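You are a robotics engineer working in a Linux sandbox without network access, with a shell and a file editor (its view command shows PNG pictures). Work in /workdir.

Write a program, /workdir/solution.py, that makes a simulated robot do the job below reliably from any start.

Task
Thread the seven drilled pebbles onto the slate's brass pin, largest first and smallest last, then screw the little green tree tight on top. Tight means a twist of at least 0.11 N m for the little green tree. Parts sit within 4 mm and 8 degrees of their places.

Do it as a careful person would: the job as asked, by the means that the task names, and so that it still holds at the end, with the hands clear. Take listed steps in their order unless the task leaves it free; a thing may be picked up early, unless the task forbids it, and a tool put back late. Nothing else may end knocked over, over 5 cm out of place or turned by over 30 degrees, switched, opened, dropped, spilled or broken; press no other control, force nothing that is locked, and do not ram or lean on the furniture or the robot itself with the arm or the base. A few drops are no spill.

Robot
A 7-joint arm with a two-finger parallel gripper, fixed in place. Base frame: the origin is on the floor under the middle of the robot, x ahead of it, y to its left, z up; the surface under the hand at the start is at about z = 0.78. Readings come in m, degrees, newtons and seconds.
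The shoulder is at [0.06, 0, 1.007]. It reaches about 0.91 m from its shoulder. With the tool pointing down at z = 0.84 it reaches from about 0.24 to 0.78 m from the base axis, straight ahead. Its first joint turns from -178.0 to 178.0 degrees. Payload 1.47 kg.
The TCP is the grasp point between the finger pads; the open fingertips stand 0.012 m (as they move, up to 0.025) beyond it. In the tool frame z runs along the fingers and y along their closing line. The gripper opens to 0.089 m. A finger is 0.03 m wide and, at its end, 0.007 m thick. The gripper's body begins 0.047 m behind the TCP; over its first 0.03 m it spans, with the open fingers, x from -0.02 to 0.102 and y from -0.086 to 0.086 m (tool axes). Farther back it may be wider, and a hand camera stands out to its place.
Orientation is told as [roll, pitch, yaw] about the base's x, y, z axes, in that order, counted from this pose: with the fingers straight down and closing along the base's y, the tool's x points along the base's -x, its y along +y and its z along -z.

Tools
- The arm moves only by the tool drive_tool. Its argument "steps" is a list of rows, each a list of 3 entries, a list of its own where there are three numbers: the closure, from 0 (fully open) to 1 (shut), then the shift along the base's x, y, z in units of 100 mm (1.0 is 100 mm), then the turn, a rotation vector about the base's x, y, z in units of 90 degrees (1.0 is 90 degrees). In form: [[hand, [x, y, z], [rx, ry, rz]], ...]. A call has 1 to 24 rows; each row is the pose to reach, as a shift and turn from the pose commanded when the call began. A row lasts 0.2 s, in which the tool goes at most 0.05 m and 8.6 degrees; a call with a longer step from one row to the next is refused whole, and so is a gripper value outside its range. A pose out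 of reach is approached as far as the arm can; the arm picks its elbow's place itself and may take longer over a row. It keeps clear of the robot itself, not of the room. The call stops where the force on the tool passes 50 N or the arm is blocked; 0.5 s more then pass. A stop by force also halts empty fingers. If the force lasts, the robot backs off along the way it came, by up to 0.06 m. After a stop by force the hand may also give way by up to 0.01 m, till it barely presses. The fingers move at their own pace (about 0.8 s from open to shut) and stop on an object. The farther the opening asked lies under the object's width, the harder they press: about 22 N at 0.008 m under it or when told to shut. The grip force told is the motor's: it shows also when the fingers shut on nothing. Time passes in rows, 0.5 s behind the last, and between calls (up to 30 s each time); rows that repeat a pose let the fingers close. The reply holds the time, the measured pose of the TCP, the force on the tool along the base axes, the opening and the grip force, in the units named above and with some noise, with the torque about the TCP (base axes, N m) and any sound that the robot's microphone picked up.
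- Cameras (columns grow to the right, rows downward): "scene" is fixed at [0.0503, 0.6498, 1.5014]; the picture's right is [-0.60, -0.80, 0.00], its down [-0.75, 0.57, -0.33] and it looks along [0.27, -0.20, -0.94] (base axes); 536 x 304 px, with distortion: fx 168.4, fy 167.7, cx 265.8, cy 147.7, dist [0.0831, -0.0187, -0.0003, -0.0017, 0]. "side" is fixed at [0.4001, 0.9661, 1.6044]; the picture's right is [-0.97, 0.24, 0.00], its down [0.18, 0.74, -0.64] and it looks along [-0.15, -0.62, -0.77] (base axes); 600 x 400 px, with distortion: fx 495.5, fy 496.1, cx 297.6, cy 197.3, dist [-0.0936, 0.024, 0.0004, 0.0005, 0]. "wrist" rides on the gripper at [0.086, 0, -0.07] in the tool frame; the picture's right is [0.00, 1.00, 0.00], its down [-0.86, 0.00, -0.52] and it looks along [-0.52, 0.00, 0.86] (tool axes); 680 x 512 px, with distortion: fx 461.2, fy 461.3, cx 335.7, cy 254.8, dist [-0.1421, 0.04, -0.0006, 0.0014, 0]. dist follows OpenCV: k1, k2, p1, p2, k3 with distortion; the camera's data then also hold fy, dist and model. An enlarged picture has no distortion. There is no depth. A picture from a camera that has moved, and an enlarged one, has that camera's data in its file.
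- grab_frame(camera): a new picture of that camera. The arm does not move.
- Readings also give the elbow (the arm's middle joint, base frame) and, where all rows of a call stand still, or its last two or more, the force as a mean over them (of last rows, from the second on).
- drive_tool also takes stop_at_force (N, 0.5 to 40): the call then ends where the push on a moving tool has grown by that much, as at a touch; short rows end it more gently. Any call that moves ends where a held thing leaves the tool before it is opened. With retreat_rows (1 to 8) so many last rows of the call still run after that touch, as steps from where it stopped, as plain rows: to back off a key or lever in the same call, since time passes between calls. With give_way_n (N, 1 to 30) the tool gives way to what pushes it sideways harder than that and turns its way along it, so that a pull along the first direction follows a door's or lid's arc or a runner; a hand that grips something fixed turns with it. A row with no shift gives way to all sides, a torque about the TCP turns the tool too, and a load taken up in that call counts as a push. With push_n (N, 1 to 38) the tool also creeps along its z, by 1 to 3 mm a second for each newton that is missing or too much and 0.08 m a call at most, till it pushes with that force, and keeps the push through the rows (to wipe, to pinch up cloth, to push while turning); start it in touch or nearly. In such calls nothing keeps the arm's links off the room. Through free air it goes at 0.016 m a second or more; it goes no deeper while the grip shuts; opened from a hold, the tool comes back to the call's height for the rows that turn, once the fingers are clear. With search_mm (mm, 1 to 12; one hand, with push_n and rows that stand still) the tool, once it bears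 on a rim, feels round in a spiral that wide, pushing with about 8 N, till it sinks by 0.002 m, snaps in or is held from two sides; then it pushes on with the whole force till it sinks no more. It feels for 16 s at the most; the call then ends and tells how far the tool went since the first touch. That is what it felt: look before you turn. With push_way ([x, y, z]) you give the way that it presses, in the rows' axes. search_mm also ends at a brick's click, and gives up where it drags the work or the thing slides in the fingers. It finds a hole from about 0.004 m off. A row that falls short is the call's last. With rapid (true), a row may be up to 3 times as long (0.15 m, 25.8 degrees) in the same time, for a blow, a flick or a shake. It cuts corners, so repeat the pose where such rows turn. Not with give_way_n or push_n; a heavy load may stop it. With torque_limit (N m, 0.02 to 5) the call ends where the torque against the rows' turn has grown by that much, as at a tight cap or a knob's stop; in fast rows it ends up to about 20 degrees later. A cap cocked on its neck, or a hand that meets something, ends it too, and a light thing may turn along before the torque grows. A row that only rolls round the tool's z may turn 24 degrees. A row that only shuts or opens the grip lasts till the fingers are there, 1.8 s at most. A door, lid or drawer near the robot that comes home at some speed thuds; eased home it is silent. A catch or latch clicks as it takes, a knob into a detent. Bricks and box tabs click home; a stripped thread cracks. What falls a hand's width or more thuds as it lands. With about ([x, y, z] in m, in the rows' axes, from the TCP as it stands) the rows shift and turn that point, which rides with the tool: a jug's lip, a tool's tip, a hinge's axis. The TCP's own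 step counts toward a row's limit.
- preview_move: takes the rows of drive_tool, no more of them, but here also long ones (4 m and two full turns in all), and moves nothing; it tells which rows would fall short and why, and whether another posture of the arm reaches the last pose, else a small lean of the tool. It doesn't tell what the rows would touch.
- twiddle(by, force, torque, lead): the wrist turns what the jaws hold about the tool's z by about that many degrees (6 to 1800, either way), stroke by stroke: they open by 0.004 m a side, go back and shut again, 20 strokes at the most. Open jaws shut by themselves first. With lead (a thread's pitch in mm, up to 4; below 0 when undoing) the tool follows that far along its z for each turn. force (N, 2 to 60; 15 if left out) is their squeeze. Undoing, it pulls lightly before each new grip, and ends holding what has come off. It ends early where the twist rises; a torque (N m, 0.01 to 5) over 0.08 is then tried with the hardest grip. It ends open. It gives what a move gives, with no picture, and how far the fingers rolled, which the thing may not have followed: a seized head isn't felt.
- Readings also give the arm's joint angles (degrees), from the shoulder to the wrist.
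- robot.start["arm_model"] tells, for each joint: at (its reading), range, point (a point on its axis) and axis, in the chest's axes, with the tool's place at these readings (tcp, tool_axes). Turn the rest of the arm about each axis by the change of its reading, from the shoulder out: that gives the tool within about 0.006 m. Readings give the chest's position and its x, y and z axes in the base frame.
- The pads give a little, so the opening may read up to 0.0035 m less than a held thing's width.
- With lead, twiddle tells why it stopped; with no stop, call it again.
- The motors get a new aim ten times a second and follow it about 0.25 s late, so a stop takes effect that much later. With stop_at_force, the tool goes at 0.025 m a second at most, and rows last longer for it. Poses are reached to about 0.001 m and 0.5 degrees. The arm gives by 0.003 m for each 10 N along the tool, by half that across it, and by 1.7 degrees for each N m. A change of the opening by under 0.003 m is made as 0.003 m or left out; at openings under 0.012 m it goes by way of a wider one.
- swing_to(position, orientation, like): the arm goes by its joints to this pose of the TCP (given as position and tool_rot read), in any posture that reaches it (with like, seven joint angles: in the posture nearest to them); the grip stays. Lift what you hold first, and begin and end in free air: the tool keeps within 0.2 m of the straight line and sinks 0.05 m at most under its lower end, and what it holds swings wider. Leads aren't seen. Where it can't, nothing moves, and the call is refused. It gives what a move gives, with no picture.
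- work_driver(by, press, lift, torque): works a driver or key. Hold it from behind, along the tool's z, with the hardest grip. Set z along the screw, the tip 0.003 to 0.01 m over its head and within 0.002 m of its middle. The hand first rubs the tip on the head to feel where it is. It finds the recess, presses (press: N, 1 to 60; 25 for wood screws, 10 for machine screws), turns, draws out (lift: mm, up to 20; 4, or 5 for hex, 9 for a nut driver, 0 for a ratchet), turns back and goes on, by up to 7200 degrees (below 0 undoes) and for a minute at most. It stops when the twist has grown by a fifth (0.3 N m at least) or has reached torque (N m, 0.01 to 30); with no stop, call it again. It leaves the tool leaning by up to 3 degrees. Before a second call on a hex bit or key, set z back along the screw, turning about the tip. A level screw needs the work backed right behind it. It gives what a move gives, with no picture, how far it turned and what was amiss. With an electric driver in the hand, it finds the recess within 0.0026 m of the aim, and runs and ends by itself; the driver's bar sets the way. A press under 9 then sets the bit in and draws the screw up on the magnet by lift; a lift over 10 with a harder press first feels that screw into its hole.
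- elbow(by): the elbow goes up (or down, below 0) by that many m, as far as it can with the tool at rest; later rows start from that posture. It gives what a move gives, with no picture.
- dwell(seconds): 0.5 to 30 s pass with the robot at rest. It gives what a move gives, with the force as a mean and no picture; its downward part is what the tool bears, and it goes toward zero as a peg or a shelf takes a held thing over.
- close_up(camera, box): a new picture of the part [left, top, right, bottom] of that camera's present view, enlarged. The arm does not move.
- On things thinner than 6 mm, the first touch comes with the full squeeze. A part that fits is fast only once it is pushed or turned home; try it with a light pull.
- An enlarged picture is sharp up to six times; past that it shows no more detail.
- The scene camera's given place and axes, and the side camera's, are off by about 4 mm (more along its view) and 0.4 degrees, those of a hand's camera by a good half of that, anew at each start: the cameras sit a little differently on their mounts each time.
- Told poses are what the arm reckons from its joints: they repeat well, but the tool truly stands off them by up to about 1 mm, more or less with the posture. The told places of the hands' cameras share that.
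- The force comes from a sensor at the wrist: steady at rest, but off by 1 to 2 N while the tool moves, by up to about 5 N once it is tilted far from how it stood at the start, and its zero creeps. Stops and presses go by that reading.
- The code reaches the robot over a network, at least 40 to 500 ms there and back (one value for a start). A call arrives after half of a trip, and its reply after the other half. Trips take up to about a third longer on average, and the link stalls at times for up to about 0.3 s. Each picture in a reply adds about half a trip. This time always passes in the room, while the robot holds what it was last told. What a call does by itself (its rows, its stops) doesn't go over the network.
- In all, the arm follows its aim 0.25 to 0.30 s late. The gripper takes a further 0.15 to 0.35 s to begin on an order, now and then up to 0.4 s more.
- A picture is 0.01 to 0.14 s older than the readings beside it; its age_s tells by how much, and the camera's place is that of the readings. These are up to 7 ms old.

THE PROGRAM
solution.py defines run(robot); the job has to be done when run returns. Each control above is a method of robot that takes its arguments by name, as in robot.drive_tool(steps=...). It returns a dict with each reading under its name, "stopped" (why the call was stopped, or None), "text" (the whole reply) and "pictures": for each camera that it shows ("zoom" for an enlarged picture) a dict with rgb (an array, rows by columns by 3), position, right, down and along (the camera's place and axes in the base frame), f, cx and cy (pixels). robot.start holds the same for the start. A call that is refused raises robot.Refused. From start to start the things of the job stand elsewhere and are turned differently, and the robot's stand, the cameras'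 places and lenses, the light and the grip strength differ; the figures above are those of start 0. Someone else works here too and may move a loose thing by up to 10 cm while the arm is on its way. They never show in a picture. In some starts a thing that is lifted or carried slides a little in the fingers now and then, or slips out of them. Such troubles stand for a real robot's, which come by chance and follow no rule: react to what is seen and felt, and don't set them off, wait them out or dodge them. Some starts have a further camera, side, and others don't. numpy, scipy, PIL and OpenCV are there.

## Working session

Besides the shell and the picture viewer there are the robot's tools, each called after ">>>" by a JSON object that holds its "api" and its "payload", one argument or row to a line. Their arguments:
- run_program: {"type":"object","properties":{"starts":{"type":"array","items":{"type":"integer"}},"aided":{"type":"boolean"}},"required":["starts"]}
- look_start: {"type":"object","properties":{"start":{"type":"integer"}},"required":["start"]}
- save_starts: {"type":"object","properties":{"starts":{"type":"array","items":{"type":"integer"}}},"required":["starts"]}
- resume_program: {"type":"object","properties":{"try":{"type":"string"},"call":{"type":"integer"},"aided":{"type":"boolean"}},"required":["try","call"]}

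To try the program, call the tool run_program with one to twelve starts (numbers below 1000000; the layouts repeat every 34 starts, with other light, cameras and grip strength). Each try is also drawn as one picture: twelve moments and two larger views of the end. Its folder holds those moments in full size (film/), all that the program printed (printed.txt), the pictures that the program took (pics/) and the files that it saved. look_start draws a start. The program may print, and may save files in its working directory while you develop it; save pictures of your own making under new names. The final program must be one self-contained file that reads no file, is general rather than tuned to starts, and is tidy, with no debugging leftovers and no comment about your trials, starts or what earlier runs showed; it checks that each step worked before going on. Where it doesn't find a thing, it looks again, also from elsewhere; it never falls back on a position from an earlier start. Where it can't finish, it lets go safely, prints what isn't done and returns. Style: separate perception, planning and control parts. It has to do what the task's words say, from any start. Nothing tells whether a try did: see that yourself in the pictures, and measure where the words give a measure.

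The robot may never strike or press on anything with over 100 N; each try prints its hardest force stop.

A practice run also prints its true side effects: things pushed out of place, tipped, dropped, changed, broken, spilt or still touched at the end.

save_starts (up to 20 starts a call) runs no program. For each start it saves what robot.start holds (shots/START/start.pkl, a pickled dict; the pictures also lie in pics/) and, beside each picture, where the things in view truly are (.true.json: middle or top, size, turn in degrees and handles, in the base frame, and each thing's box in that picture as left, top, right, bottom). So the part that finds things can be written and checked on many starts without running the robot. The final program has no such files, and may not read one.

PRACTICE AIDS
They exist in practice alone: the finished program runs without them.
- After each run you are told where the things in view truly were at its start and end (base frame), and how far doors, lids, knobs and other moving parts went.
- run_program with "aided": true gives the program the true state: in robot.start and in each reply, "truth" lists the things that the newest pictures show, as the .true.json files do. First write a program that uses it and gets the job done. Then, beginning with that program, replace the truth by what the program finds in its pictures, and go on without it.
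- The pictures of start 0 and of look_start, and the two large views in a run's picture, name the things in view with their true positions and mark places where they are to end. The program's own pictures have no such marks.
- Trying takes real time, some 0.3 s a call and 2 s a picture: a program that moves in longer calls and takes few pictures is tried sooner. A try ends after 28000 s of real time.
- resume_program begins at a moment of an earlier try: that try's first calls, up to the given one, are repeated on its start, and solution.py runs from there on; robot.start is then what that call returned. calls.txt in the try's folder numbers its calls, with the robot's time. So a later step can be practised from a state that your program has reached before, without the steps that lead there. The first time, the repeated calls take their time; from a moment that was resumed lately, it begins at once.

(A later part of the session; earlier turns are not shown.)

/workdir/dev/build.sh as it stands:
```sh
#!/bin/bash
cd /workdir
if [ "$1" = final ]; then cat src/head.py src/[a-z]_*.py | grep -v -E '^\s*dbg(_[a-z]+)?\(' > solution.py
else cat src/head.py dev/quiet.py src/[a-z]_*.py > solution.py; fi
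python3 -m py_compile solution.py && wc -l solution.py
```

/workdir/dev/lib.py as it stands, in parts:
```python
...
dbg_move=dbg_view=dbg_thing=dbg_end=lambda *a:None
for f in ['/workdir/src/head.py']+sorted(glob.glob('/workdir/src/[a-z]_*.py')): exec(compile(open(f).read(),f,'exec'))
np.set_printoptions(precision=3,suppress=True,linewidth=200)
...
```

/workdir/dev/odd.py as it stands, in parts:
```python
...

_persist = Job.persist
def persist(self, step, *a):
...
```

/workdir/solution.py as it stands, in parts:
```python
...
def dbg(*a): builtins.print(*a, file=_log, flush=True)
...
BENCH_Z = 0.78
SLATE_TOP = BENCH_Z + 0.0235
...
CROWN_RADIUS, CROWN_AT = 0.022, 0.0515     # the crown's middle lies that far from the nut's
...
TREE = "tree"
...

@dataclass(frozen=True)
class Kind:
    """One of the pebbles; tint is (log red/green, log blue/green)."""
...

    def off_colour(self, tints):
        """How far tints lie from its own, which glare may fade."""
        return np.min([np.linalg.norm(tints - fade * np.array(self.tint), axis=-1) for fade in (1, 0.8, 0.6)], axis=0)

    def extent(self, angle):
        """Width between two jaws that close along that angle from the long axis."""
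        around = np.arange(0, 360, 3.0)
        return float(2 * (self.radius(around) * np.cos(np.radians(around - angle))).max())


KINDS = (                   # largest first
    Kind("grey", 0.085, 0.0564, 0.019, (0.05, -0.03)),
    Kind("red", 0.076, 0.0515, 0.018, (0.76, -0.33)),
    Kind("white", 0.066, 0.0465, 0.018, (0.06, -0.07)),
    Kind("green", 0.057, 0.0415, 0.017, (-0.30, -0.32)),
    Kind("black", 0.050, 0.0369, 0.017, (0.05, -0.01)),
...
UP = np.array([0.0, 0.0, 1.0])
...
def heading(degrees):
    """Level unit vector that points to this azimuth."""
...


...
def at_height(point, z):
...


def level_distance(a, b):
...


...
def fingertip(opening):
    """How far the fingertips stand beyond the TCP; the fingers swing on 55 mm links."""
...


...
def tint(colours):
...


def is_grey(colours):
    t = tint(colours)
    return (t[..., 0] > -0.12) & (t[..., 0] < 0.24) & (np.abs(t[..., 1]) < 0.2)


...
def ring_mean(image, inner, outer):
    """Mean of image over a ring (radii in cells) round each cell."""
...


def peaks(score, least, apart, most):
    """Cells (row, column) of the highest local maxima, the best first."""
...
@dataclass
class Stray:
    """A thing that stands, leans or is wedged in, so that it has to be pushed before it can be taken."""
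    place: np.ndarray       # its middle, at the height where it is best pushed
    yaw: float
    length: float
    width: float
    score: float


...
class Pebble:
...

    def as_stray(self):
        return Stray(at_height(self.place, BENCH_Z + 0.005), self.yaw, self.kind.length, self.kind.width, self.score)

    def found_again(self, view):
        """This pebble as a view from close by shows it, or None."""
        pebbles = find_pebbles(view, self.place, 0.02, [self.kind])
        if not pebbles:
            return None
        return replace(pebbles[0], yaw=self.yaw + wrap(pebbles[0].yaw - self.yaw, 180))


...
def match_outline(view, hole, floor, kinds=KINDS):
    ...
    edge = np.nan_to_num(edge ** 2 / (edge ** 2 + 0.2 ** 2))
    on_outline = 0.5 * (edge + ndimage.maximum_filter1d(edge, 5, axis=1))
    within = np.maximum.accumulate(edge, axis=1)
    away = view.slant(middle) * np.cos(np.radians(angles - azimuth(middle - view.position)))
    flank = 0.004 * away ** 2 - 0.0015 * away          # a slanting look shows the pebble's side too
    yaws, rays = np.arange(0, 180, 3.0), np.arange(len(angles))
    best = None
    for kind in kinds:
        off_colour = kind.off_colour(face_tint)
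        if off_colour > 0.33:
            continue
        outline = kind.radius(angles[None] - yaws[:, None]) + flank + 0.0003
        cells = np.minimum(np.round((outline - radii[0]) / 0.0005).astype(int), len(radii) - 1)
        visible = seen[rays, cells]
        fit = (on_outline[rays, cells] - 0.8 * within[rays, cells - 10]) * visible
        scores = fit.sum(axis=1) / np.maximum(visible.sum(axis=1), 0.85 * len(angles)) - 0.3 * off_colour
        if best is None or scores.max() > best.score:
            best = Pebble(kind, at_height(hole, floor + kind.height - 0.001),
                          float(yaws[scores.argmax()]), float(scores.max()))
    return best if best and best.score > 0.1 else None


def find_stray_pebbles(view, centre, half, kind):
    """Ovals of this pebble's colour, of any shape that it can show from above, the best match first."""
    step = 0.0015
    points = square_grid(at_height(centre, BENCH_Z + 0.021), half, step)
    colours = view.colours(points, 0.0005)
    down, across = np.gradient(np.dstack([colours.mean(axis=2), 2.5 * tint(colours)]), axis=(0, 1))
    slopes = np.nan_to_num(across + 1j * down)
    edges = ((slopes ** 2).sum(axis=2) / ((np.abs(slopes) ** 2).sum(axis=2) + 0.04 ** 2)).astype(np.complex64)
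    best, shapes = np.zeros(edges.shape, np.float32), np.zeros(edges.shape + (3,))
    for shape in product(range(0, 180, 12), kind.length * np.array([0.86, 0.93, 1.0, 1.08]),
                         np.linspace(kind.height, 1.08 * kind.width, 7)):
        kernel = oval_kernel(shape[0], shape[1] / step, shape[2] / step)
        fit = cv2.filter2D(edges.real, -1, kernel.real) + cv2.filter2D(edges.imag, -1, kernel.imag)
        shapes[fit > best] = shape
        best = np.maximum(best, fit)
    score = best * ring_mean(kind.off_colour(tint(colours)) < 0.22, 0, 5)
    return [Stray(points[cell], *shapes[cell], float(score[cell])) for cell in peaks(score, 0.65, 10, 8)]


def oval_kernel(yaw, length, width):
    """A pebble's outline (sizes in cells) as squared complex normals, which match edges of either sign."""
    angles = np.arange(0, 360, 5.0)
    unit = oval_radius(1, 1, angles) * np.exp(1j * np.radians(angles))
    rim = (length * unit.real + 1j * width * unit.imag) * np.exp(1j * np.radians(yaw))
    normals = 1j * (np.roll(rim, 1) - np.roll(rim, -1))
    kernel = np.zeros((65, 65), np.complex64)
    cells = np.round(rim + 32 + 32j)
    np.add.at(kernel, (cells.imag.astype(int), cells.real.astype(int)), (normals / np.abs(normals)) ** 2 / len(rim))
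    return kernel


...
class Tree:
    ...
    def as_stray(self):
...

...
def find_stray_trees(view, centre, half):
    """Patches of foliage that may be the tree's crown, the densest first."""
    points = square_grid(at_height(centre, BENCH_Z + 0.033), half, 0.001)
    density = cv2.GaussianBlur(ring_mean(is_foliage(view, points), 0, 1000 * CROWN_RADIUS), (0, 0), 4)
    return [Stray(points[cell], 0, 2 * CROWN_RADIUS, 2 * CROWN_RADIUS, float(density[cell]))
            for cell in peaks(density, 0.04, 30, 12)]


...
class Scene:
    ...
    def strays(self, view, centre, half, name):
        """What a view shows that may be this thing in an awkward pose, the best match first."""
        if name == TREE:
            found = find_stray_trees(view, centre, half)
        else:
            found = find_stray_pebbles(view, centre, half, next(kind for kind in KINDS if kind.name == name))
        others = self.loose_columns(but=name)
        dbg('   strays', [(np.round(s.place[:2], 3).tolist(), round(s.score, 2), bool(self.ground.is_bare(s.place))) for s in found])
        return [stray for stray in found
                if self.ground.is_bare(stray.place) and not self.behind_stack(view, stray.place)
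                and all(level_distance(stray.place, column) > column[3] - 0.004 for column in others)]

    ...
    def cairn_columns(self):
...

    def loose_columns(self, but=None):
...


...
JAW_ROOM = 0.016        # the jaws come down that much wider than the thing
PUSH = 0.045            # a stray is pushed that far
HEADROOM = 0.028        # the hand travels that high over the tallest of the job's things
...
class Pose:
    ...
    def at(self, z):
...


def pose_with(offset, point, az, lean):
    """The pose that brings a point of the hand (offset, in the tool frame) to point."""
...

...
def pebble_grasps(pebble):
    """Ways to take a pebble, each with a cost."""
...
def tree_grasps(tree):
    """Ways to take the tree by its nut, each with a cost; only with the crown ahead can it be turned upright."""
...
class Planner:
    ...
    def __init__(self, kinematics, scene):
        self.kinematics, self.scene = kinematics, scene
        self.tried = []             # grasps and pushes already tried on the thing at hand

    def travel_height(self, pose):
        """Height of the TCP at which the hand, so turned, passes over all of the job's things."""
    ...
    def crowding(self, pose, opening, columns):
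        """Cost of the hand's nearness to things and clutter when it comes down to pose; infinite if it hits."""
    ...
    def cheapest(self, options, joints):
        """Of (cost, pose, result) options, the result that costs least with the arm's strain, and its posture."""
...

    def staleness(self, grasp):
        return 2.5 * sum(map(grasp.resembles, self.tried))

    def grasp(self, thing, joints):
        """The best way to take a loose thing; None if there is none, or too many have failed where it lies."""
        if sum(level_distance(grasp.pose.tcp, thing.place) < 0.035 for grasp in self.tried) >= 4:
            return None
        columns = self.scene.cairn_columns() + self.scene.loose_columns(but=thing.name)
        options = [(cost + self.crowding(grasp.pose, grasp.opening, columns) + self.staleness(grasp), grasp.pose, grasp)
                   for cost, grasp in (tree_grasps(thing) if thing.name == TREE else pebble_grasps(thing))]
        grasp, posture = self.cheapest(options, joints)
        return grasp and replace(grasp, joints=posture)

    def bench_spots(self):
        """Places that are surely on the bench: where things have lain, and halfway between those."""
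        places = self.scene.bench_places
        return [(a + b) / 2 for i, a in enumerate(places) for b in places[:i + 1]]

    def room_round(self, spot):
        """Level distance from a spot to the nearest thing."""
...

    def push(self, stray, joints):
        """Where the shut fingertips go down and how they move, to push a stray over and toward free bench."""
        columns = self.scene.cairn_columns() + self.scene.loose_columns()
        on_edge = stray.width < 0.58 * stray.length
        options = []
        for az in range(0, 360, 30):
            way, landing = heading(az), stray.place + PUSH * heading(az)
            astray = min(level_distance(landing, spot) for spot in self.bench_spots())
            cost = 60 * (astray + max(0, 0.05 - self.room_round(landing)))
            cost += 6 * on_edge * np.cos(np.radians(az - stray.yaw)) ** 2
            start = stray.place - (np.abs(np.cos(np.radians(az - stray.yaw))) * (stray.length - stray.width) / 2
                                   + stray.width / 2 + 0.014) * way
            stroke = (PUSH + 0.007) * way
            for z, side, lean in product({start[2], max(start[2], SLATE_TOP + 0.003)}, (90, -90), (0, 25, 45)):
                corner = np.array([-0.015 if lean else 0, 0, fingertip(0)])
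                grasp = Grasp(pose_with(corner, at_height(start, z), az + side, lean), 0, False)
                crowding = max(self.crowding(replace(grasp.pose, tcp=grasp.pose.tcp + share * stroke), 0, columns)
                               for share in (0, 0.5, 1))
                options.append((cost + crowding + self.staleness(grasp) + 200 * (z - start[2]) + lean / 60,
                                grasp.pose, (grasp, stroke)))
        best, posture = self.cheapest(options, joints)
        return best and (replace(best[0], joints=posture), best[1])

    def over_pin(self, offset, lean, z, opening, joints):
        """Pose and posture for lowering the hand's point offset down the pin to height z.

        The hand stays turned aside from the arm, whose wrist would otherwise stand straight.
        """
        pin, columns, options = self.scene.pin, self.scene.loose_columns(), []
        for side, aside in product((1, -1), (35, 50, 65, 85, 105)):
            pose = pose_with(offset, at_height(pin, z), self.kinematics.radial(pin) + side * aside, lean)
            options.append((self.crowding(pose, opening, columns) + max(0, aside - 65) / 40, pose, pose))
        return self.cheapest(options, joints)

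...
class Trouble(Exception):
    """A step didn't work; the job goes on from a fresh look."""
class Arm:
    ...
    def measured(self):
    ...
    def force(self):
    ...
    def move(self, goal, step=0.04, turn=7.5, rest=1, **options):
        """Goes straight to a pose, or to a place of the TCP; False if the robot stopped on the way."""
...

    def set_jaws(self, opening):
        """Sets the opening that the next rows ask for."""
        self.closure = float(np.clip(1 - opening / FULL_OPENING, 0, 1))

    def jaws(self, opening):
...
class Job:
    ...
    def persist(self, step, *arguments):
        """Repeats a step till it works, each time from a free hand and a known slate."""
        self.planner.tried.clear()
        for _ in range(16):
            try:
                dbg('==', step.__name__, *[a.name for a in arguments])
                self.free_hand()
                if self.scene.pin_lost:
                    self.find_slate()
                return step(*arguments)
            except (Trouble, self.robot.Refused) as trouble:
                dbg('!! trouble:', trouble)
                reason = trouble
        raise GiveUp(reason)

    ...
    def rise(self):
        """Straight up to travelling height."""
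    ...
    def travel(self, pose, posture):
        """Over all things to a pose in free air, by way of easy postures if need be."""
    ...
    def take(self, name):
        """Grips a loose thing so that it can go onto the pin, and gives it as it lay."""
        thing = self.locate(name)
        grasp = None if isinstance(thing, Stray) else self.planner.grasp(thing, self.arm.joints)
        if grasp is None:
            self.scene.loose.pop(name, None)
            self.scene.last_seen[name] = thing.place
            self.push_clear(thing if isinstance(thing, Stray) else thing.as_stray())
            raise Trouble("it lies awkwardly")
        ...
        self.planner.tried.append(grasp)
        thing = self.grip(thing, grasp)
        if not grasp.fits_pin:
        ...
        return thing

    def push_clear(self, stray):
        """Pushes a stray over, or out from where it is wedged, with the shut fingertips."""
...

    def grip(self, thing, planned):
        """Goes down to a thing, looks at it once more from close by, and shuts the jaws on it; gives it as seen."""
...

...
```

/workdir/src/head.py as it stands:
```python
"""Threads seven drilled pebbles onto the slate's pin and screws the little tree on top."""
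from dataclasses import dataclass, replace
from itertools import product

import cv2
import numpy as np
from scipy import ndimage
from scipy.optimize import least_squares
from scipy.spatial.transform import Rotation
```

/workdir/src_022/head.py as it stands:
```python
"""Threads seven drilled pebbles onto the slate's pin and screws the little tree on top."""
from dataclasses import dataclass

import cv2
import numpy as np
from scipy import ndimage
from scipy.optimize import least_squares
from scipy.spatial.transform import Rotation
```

```bash
cd /workdir && cat > dev/ed.py <<'E'
def sub(f,a,b):
    s=open(f).read(); assert s.count(a)==1,(f,a,s.count(a)); open(f,'w').write(s.replace(a,b))
def between(f,a,b,new):
    s=open(f).read(); assert s.count(a)==1,(f,a,s.count(a)); i=s.index(a); j=len(s) if b is None else s.index(b,i); open(f,'w').write(s[:i]+new+s[j:])
A,G,P,D,C,J=['/workdir/src/'+n+'.py' for n in 'a_facts b_geometry c_perception d_planning e_control f_job'.split()]
E
cp -r src src_push && python3 - <<'E'
exec(open('/workdir/dev/ed.py').read())
between(A,'    def off_colour(self','    def extent(','')
sub(P,'''def is_grey(colours):''','''def off_colour(kind, tints):
    """How far tints lie from this pebble's, which glare may fade; infinite where another's fits clearly better."""
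    offs = {each: np.min([np.linalg.norm(tints - fade * np.array(each.tint), axis=-1) for fade in (1, 0.8, 0.6)], axis=0)
            for each in KINDS}
    return np.where(offs[kind] < np.min(list(offs.values()), axis=0) + 0.08, offs[kind], np.inf)


def is_grey(colours):''')
sub(P,'''        off_colour = kind.off_colour(face_tint)
        if off_colour > 0.33:''','''        off = off_colour(kind, face_tint)
        if off > 0.3:''')
sub(P,"- 0.3 * off_colour","- 0.3 * off")
sub(P,"kind.off_colour(tint(colours)) < 0.22","off_colour(kind, tint(colours)) < 0.22")
between(P,'class Stray:','@dataclass\nclass Pebble','''class Stray:
    """A thing that stands, leans or is wedged in, so that it has to be drawn clear before it can be taken."""
    place: np.ndarray
    edge: float = None      # azimuth of the long axis, for a pebble that stands on its edge


''')
between(P,'    def as_stray(self):\n        return Stray(at_height(self.place, BENCH_Z + 0.005)','    def found_again','')
between(P,'    def as_stray(self):\n        return Stray(at_height(self.place, BENCH_Z + 0.008)','    def found_again','')
between(P,'    best, shapes = np.zeros(edges.shape','def oval_kernel','''    best, edge_yaws = np.zeros(edges.shape, np.float32), np.full(edges.shape, None)
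    for yaw, length, width in product(range(0, 180, 12), kind.length * np.array([0.86, 0.93, 1.0, 1.08]),
                                      np.linspace(kind.height, 1.08 * kind.width, 7)):
        kernel = oval_kernel(yaw, length / step, width / step)
        fit = cv2.filter2D(edges.real, -1, kernel.real) + cv2.filter2D(edges.imag, -1, kernel.imag)
        edge_yaws[fit > best] = yaw if width < 0.58 * length else None
        best = np.maximum(best, fit)
    score = best * ring_mean(off_colour(kind, tint(colours)) < 0.22, 0, 5)
    dbg('   stray scores', [round(float(score[cell]), 2) for cell in peaks(score, 0.55, 10, 8)])
    return [Stray(points[cell], edge_yaws[cell]) for cell in peaks(score, 0.65, 10, 8)]


''')
sub(P,'''    return [Stray(points[cell], 0, 2 * CROWN_RADIUS, 2 * CROWN_RADIUS, float(density[cell]))
            for cell in peaks(density, 0.04, 30, 12)]''','''    return [Stray(points[cell]) for cell in peaks(density, 0.04, 30, 12)]''')
sub(P,"round(s.score, 2), bool","s.edge, bool")
sub(D,"PUSH = 0.045            # a stray is pushed that far","DRAG = 0.045            # a stray is drawn that far")
sub(D,'''        self.tried = []             # grasps and pushes already tried on the thing at hand''','''        self.tried = []             # grasps already tried on the thing at hand
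        self.drags = 0              # how often that thing has been drawn clear''')
between(D,'    def staleness(','    def bench_spots','''    def grasp(self, thing, joints):
        """The best way to take a loose thing; None if there is none, or too many have failed where it lies."""
        failures = sum(level_distance(grasp.pose.tcp, thing.place) < 0.035 for grasp in self.tried)
        if failures >= (3 if thing.sure else 1):
            return None
        columns = self.scene.cairn_columns() + self.scene.loose_columns(but=thing.name)
        options = []
        for cost, grasp in tree_grasps(thing) if thing.name == TREE else pebble_grasps(thing):
            cost += self.crowding(grasp.pose, grasp.opening, columns) + 2.5 * sum(map(grasp.resembles, self.tried))
            options.append((cost, grasp.pose, grasp))
        grasp, posture = self.cheapest(options, joints)
        return grasp and replace(grasp, joints=posture)

''')
between(D,'    def push(self','    def over_pin','''    def drag(self, stray, joints):
        """Pose, posture over it and stroke with which the shut fingertips draw a stray toward free bench."""
        def awkwardness(az):
            landing = stray.place + DRAG * heading(az)
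            astray = min(level_distance(landing, spot) for spot in self.bench_spots())
            rolling = 0 if stray.edge is None else np.cos(np.radians(az - stray.edge)) ** 2
            return astray + 2 * max(0, 0.06 - self.room_round(landing)) + 0.15 * rolling

        stroke = DRAG * heading(sorted(range(0, 360, 30), key=awkwardness)[self.drags % 3])
        columns = self.scene.cairn_columns() + self.scene.loose_columns()
        options = []
        for az, lean in product(range(0, 360, 30), (0, 25, 45)):
            corner = np.array([-0.015 if lean else 0, 0, fingertip(0)])
            poses = [pose_with(corner, at_height(stray.place, SLATE_TOP + 0.005) + share * stroke, az, lean)
                     for share in (0, 0.5, 1)]
            farthest = max(poses, key=lambda pose: level_distance(pose.tcp, self.kinematics.shoulder))
            options.append((max(self.crowding(pose, 0, columns) for pose in poses) + lean / 60, farthest, poses[0]))
        return *self.cheapest(options, joints), stroke

''')
sub(J,"        self.planner.tried.clear()\n","        self.planner.tried, self.planner.drags = [], 0\n")
sub(J,"self.push_clear(thing if isinstance(thing, Stray) else thing.as_stray())","self.draw_clear(thing if isinstance(thing, Stray) else Stray(thing.place))")
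between(J,'    def push_clear(','    def grip(self','''    def draw_clear(self, stray):
        """Lays the shut fingertips on a stray and draws it aside, so that it topples or slides free."""
        arm = self.arm
        pose, posture, stroke = self.planner.drag(stray, arm.joints)
        self.planner.drags += 1
        dbg('!! drag', stray, pose, stroke)
        if pose is None:
            raise Trouble("there is no way to get at it")
        self.travel(pose.at(self.planner.travel_height(pose)), posture)
        arm.jaws(0.0)
        if arm.move(pose.tcp + 0.065 * UP, step=0.005, stop_at_force=3):
            arm.move(pose.tcp - 0.018 * UP, step=0.002, stop_at_force=2)
        arm.wipe(stroke, 3)
        self.rise()

''')
sub(C,'''    def set_jaws(self, opening):''','''    def wipe(self, stroke, force):
        """Shifts the hand by stroke while it presses down with this force."""
        self.move(self.tcp + stroke, step=0.003, push_n=force, push_way=[0, 0, -1])
        self.tcp = self.measured()[0]

    def set_jaws(self, opening):''')
E
sed -i 's/^_persist = Job.persist/_persist = Job.persist/' dev/odd.py
dev/build.sh && cat dev/odd.py >> solution.py && python3 -m py_compile solution.py
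```

```text
1693 solution.py
```

>>> {"api": "run_program", "payload": {
  "starts": [4,12,20],
  "aided": true
}}

```text
start 4: the program ran to its end; ended at 1953 s after 921 calls; force stops 0; side effects: coiler crank was changed; picture: runs/027_start4/film.png
truly, at the start (base frame, m): slate cairn base middle [0.369, 0.453, 0.857], turned -45.0 degrees; grey drilled pebble middle [0.354, 0.292, 0.789], turned -91.0 degrees; red drilled pebble middle [0.254, 0.579, 0.789], turned -134.0 degrees; white drilled pebble middle [0.175, 0.452, 0.789], turned 134.0 degrees; green drilled pebble middle [0.575, 0.259, 0.788], turned -65.0 degrees; black drilled pebble middle [0.465, 0.36, 0.788], turned 162.0 degrees; yellow drilled pebble middle [0.508, 0.409, 0.788], turned 118.0 degrees; blue drilled pebble middle [0.258, 0.695, 0.788], turned 53.0 degrees; little green tree middle [0.464, 0.565, 0.799], turned -129.0 degrees
truly, at the end (base frame, m): slate cairn base middle [0.367, 0.454, 0.857], turned -47.0 degrees; grey drilled pebble middle [0.366, 0.453, 0.813], turned -59.0 degrees; red drilled pebble middle [0.364, 0.453, 0.831], turned 85.0 degrees; white drilled pebble middle [0.364, 0.454, 0.849], turned 170.0 degrees; green drilled pebble middle [0.366, 0.453, 0.867], turned 29.0 degrees; black drilled pebble middle [0.365, 0.455, 0.884], turned 168.0 degrees; yellow drilled pebble middle [0.365, 0.454, 0.9], turned 122.0 degrees; blue drilled pebble middle [0.364, 0.454, 0.916], turned -12.0 degrees; little green tree middle [0.418, 0.365, 0.815], turned 165.0 degrees; coiler crank middle [0.46, 0.619, 0.898], turned to -13.7 degrees (shut 0.0, open 360.0); tree pendant in its resin mould middle [0.707, 0.361, 0.786], turned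 -45.0 degrees; pliers middle [0.699, 0.462, 0.788], turned 45.0 degrees; bead dish middle [0.601, 0.601, 0.806], turned -45.0 degrees
truly, parts that move: coiler crank turns from 0 (shut) to 360 (open) degrees: 0 at the start, -13.7 to 0.8 on the way, -13.7 at the end; start key of the curing cabinet slides from 0 (shut) to 2 (open) mm: -0 at the start, -0 to -0 on the way, -0 at the end; coiler reel turns from 0 (shut) to 360 (open) degrees: 0 at the start, 0 to 0 on the way, 0 at the end; turntable switch slides from 0 (shut) to 16 (open) mm: 0 at the start, 0 to 0 on the way, 0 at the end; bead scale tare button slides from 0 (shut) to 2 (open) mm: -0 at the start, -0 to -0 on the way, -0 at the end; curing cabinet door turns from 0 (shut) to 100 (open) degrees: 0 at the start, 0 to 0 on the way, 0 at the end; curing time switch slides from 0 (shut) to 16 (open) mm: 0 at the start, 0 to 0 on the way, 0 at the end
Not done, as it lies awkwardly. Not on the pin: tree. The tree is not screwed tight.

start 12: the program ran to its end; ended at 1638 s after 815 calls; force stops 0; side effects: none; picture: runs/027_start12/film.png
truly, at the start (base frame, m): slate cairn base middle [0.455, 0.524, 0.857], turned -21.0 degrees; grey drilled pebble middle [0.423, 0.291, 0.789], turned -139.0 degrees; red drilled pebble middle [0.154, 0.714, 0.789], turned 7.0 degrees; white drilled pebble middle [0.162, 0.459, 0.789], turned -178.0 degrees; green drilled pebble middle [0.261, 0.413, 0.788], turned -72.0 degrees; black drilled pebble middle [0.487, 0.211, 0.788], turned 80.0 degrees; yellow drilled pebble middle [0.237, 0.548, 0.788], turned -103.0 degrees; blue drilled pebble middle [0.317, 0.471, 0.788], turned 60.0 degrees; little green tree middle [0.149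, 0.576, 0.799], turned -112.0 degrees
truly, at the end (base frame, m): slate cairn base middle [0.427, 0.465, 0.857], turned -22.0 degrees; grey drilled pebble middle [0.425, 0.465, 0.813], turned 167.0 degrees; red drilled pebble middle [0.426, 0.464, 0.831], turned 12.0 degrees; white drilled pebble middle [0.426, 0.464, 0.849], turned -64.0 degrees; green drilled pebble middle [0.427, 0.464, 0.867], turned 165.0 degrees; black drilled pebble middle [0.426, 0.464, 0.884], turned 117.0 degrees; yellow drilled pebble middle [0.426, 0.464, 0.9], turned 161.0 degrees; blue drilled pebble middle [0.426, 0.463, 0.916], turned -17.0 degrees; little green tree middle [0.426, 0.464, 0.959], turned 95.0 degrees; coiler crank middle [0.454, 0.613, 0.899], turned to 0.0 degrees (shut 0.0, open 360.0); bead dish middle [0.601, 0.601, 0.806], turned -45.0 degrees; coiler reel middle [0.443, 0.727, 0.82], turned to 0.0 degrees (shut 0.0, open 360.0)
truly, parts that move: coiler crank turns from 0 (shut) to 360 (open) degrees: 0 at the start, 0 to 0 on the way, 0 at the end; coiler reel turns from 0 (shut) to 360 (open) degrees: 0 at the start, 0 to 0 on the way, 0 at the end; curing cabinet door turns from 0 (shut) to 100 (open) degrees: 0 at the start, 0 to 0 on the way, 0 at the end; turntable switch slides from 0 (shut) to 16 (open) mm: 0 at the start, 0 to 0 on the way, 0 at the end; bead scale tare button slides from 0 (shut) to 2 (open) mm: -0 at the start, -0 to -0 on the way, -0 at the end; turntable plate turns from 0 (shut) to 360 (open) degrees: 0 at the start, 0 to 0 on the way, 0 at the end
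Done: the pebbles are on the pin and the tree is tight.

start 20: the program ran to its end; ended at 1876 s after 988 calls; force stops 0; side effects: cairn tree is still touched; picture: runs/027_start20/film.png
truly, at the start (base frame, m): slate cairn base middle [0.385, 0.532, 0.857], turned 56.0 degrees; grey drilled pebble middle [0.126, 0.516, 0.789], turned -26.0 degrees; red drilled pebble middle [0.343, 0.663, 0.789], turned 43.0 degrees; white drilled pebble middle [0.277, 0.58, 0.789], turned 43.0 degrees; green drilled pebble middle [0.588, 0.304, 0.788], turned -88.0 degrees; black drilled pebble middle [0.479, 0.424, 0.788], turned 136.0 degrees; yellow drilled pebble middle [0.242, 0.477, 0.788], turned -162.0 degrees; blue drilled pebble middle [0.237, 0.698, 0.788], turned 56.0 degrees; little green tree middle [0.36, 0.347, 0.799], turned 66.0 degrees
truly, at the end (base frame, m): slate cairn base middle [0.386, 0.532, 0.857], turned 56.0 degrees; grey drilled pebble middle [0.386, 0.531, 0.813], turned -14.0 degrees; red drilled pebble middle [0.386, 0.532, 0.831], turned -96.0 degrees; white drilled pebble middle [0.387, 0.532, 0.849], turned 116.0 degrees; green drilled pebble middle [0.386, 0.532, 0.867], turned -56.0 degrees; black drilled pebble middle [0.386, 0.531, 0.884], turned 170.0 degrees; yellow drilled pebble middle [0.386, 0.531, 0.9], turned -147.0 degrees; blue drilled pebble middle [0.385, 0.531, 0.916], turned -11.0 degrees; little green tree middle [-0.023, 0.118, 0.159], turned -90.0 degrees
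truly, parts that move: coiler crank turns from 0 (shut) to 360 (open) degrees: 0 at the start, 0 to 0 on the way, 0 at the end; coiler reel turns from 0 (shut) to 360 (open) degrees: 0 at the start, 0 to 0 on the way, 0 at the end; turntable switch slides from 0 (shut) to 16 (open) mm: 0 at the start, 0 to 0 on the way, 0 at the end; curing cabinet door turns from 0 (shut) to 100 (open) degrees: 0 at the start, 0 to 0 on the way, 0 at the end
Not done, as the tree one is nowhere to be seen. Not on the pin: tree. The tree is not screwed tight.
```

```bash
cd /workdir; ls; ls runs | tail -8; for s in 4 12 20; do echo "=== $s"; grep -E '^(!!|==|   strays)' runs/027_start$s/log.txt | cut -c1-200 | tail -70; done
```

```text
__pycache__
dev
pics
runs
shots
solution.py
src
src_022
src_push
start0
025_start28
025_start5
026_start12
026_start20
026_start4
027_start12
027_start20
027_start4
=== 4
   strays [([0.423, 0.396], None, True)]
   strays [([0.422, 0.396], None, True)]
!! drag Stray(place=array([0.4216, 0.3965, 0.801 ]), edge=None) Pose(tcp=array([0.4233, 0.3993, 0.8369]), az=60, lean=25) [ 0.039  -0.0225  0.    ]
!! trouble: it lies awkwardly
== thread yellow
   strays [([0.431, 0.389], 48, True)]
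   strays [([0.431, 0.389], 48, True)]
!! drag Stray(place=array([0.4308, 0.3892, 0.801 ]), edge=48) Pose(tcp=array([0.4308, 0.3892, 0.8329]), az=60, lean=0) [ 0.0225 -0.039   0.    ]
!! trouble: it lies awkwardly
== thread yellow
!! misplace failed it isn't where it was
== thread blue
!! MISPLACED tree rim ([0.384, 0.35, 0.815], 180, 'from pin 0.105') view 173
== fit_tree
   strays [([0.381, 0.352], None, True), ([0.374, 0.451], None, True)]
!! drag Stray(place=array([0.3813, 0.3521, 0.813 ]), edge=None) Pose(tcp=array([0.3813, 0.3521, 0.8329]), az=30, lean=0) [ 0.039  -0.0225  0.    ]
!! trouble: it lies awkwardly
== fit_tree
   strays [([0.384, 0.347], None, True)]
   strays [([0.384, 0.347], None, True)]
!! drag Stray(place=array([0.3837, 0.3465, 0.813 ]), edge=None) Pose(tcp=array([0.3837, 0.3465, 0.8329]), az=30, lean=0) [ 0.039  -0.0225  0.    ]
!! trouble: it lies awkwardly
== fit_tree
   strays [([0.384, 0.345], None, True)]
   strays [([0.384, 0.347], None, True)]
!! drag Stray(place=array([0.3845, 0.3473, 0.813 ]), edge=None) Pose(tcp=array([0.3845, 0.3473, 0.8329]), az=60, lean=0) [-0.0225 -0.039   0.    ]
!! trouble: it lies awkwardly
== fit_tree
!! trouble: it isn't where it was
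== fit_tree
!! trouble: it isn't where it was
== fit_tree
!! trouble: it isn't where it was
== fit_tree
!! drag Stray(place=array([0.3689, 0.3234, 0.7982]), edge=None) Pose(tcp=array([0.3689, 0.3234, 0.8329]), az=30, lean=0) [0.045 0.    0.   ]
!! trouble: it lies awkwardly
== fit_tree
!! trouble: it isn't where it was
== fit_tree
!! trouble: it isn't where it was
== fit_tree
!! trouble: it isn't where it was
== fit_tree
!! drag Stray(place=array([0.4479, 0.3565, 0.7982]), edge=None) Pose(tcp=array([0.4479, 0.3565, 0.8329]), az=0, lean=0) [-0.039  -0.0225  0.    ]
!! trouble: it lies awkwardly
== fit_tree
   strays [([0.421, 0.362], None, True), ([0.363, 0.451], None, True)]
   strays [([0.417, 0.363], None, True), ([0.355, 0.454], None, True)]
!! drag Stray(place=array([0.4173, 0.3631, 0.813 ]), edge=None) Pose(tcp=array([0.4173, 0.3631, 0.8329]), az=60, lean=0) [-0.0225 -0.039   0.    ]
!! trouble: it lies awkwardly
== fit_tree
   strays [([0.416, 0.362], None, True)]
   strays [([0.417, 0.363], None, True), ([0.359, 0.453], None, True)]
!! drag Stray(place=array([0.4167, 0.3633, 0.813 ]), edge=None) Pose(tcp=array([0.4167, 0.3633, 0.8329]), az=0, lean=0) [0.045 0.    0.   ]
!! trouble: it lies awkwardly
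== fit_tree
   strays [([0.416, 0.363], None, True), ([0.366, 0.449], None, True)]
   strays [([0.417, 0.363], None, True), ([0.359, 0.454], None, True)]
!! drag Stray(place=array([0.4172, 0.3635, 0.813 ]), edge=None) Pose(tcp=array([0.4172, 0.3635, 0.8329]), az=60, lean=0) [-0.    -0.045  0.   ]
!! trouble: it lies awkwardly
== fit_tree
   strays [([0.416, 0.363], None, True), ([0.367, 0.45], None, True)]
   strays [([0.416, 0.363], None, True), ([0.36, 0.454], None, True)]
!! drag Stray(place=array([0.4163, 0.3626, 0.813 ]), edge=None) Pose(tcp=array([0.4163, 0.3626, 0.8329]), az=60, lean=0) [-0.0225 -0.039   0.    ]
!! trouble: it lies awkwardly
== fit_tree
   strays [([0.416, 0.362], None, True), ([0.367, 0.448], None, True)]
   strays [([0.417, 0.363], None, True), ([0.358, 0.454], None, True)]
!! drag Stray(place=array([0.417 , 0.3633, 0.813 ]), edge=None) Pose(tcp=array([0.417 , 0.3633, 0.8329]), az=0, lean=0) [0.045 0.    0.   ]
!! trouble: it lies awkwardly
=== 12
== calibrate
!! trouble: the pin isn't where it was
== calibrate
!! misplace failed it slipped out of the fingers
== thread grey
!! MISPLACED red other ([0.135, 0.429, 0.798], 30, 'from pin 0.293') view 27
== thread red
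   strays []
   strays []
   strays [([0.136, 0.432], None, True)]
   strays [([0.136, 0.432], None, True)]
!! drag Stray(place=array([0.1363, 0.4316, 0.801 ]), edge=None) Pose(tcp=array([0.1363, 0.4316, 0.8329]), az=90, lean=0) [-0.    -0.045  0.   ]
!! trouble: it lies awkwardly
== thread red
   strays [([0.134, 0.428], None, True)]
   strays [([0.134, 0.428], None, True)]
!! drag Stray(place=array([0.1338, 0.4279, 0.801 ]), edge=None) Pose(tcp=array([0.1338, 0.4279, 0.8329]), az=90, lean=0) [-0.    -0.045  0.   ]
!! trouble: it lies awkwardly
== thread red
   strays [([0.131, 0.426], None, True)]
   strays [([0.131, 0.426], None, True)]
!! drag Stray(place=array([0.1308, 0.4258, 0.801 ]), edge=None) Pose(tcp=array([0.1308, 0.4258, 0.8329]), az=90, lean=0) [-0.0225 -0.039   0.    ]
!! trouble: it lies awkwardly
== thread red
!! MISPLACED white edge ([0.343, 0.351, 0.803], 90, 'from pin 0.140') view 53
== thread white
   strays []
   strays []
   strays [([0.219, 0.851], None, False)]
   strays [([0.437, 0.763], 144, True), ([0.734, 0.514], 48, False)]
   strays []
   strays [([0.343, 0.351], 96, True)]
   strays [([0.344, 0.351], 96, True)]
!! drag Stray(place=array([0.3444, 0.3515, 0.801 ]), edge=96) Pose(tcp=array([0.3444, 0.3515, 0.8329]), az=30, lean=0) [0.045 0.    0.   ]
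!! trouble: it lies awkwardly
== thread white
!! MISPLACED green edge ([0.325, 0.334, 0.801], 90, 'from pin 0.164') view 74
== thread green
   strays [([0.327, 0.336], 72, True)]
   strays [([0.325, 0.336], 72, True)]
!! drag Stray(place=array([0.3253, 0.3358, 0.801 ]), edge=72) Pose(tcp=array([0.3253, 0.3358, 0.8329]), az=60, lean=0) [ 0.039  -0.0225  0.    ]
!! trouble: it lies awkwardly
== thread green
!! refused 4
!! MISPLACED black other ([0.235, 0.51, 0.794], 20, 'from pin 0.196') view 90
== thread black
   strays []
   strays []
   strays [([0.755, 0.569], None, False), ([0.739, 0.51], 48, False)]
   strays []
   strays []
!! not down
!! not down
!! not down
!! trouble: the pebble doesn't go down the pin
== thread black
!! misplace failed it slipped out of the fingers
== thread yellow
!! MISPLACED blue rim ([0.347, 0.477, 0.794], 40, 'from pin 0.080') view 132
== thread blue
!! drag Stray(place=array([0.3449, 0.4808, 0.795 ]), edge=None) Pose(tcp=array([0.3465, 0.4836, 0.8369]), az=60, lean=25) [-0.039   0.0225  0.    ]
!! trouble: it lies awkwardly
== thread blue
!! drag Stray(place=array([0.3435, 0.4809, 0.795 ]), edge=None) Pose(tcp=array([0.3435, 0.4809, 0.8329]), az=30, lean=0) [-0.045  0.     0.   ]
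!! trouble: it lies awkwardly
== thread blue
!! drag Stray(place=array([0.3403, 0.4774, 0.795 ]), edge=None) Pose(tcp=array([0.3403, 0.4774, 0.8329]), az=90, lean=0) [-0.045  0.     0.   ]
!! trouble: it lies awkwardly
== thread blue
== fit_tree
=== 20
!! not down
!! trouble: the pebble doesn't go down the pin
== thread yellow
!! MISPLACED blue rim ([0.31, 0.534, 0.795], 41, 'from pin 0.075') view 178
== thread blue
!! drag Stray(place=array([0.3051, 0.5368, 0.795 ]), edge=None) Pose(tcp=array([0.3051, 0.5368, 0.8329]), az=60, lean=0) [-0.045  0.     0.   ]
!! trouble: it lies awkwardly
== thread blue
!! trouble: it isn't where it was
== thread blue
!! drag Stray(place=array([0.3036, 0.5355, 0.795 ]), edge=None) Pose(tcp=array([0.3036, 0.5355, 0.8329]), az=60, lean=0) [-0.039  -0.0225  0.    ]
!! trouble: it lies awkwardly
== thread blue
!! not down
!! not down
!! not down
!! trouble: the pebble doesn't go down the pin
== thread blue
!! MISPLACED tree rim ([-0.023, 0.118, 0.159], 80, 'from pin 0.581') view 214
== fit_tree
   strays []
   strays []
   strays []
   strays []
   strays []
   strays []
   strays []
   strays []
   strays []
   strays []
   strays []
   strays []
   strays []
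!! no route
!! no route
!! refused 4
!! refused 3
!! refused 2
!! refused 1
!! refused 0
!! refused 4
!! refused 3
!! refused 2
!! refused 1
!! refused 0
!! refused 4
!! refused 3
!! refused 2
!! refused 1
!! refused 0
!! refused 4
!! refused 3
!! refused 2
!! refused 1
!! refused 0
!! refused 4
!! refused 3
!! refused 2
!! refused 1
!! refused 0
!! refused 4
!! refused 3
!! refused 2
!! refused 1
!! refused 0
!! refused 4
!! refused 3
!! refused 2
!! refused 1
!! refused 0
```

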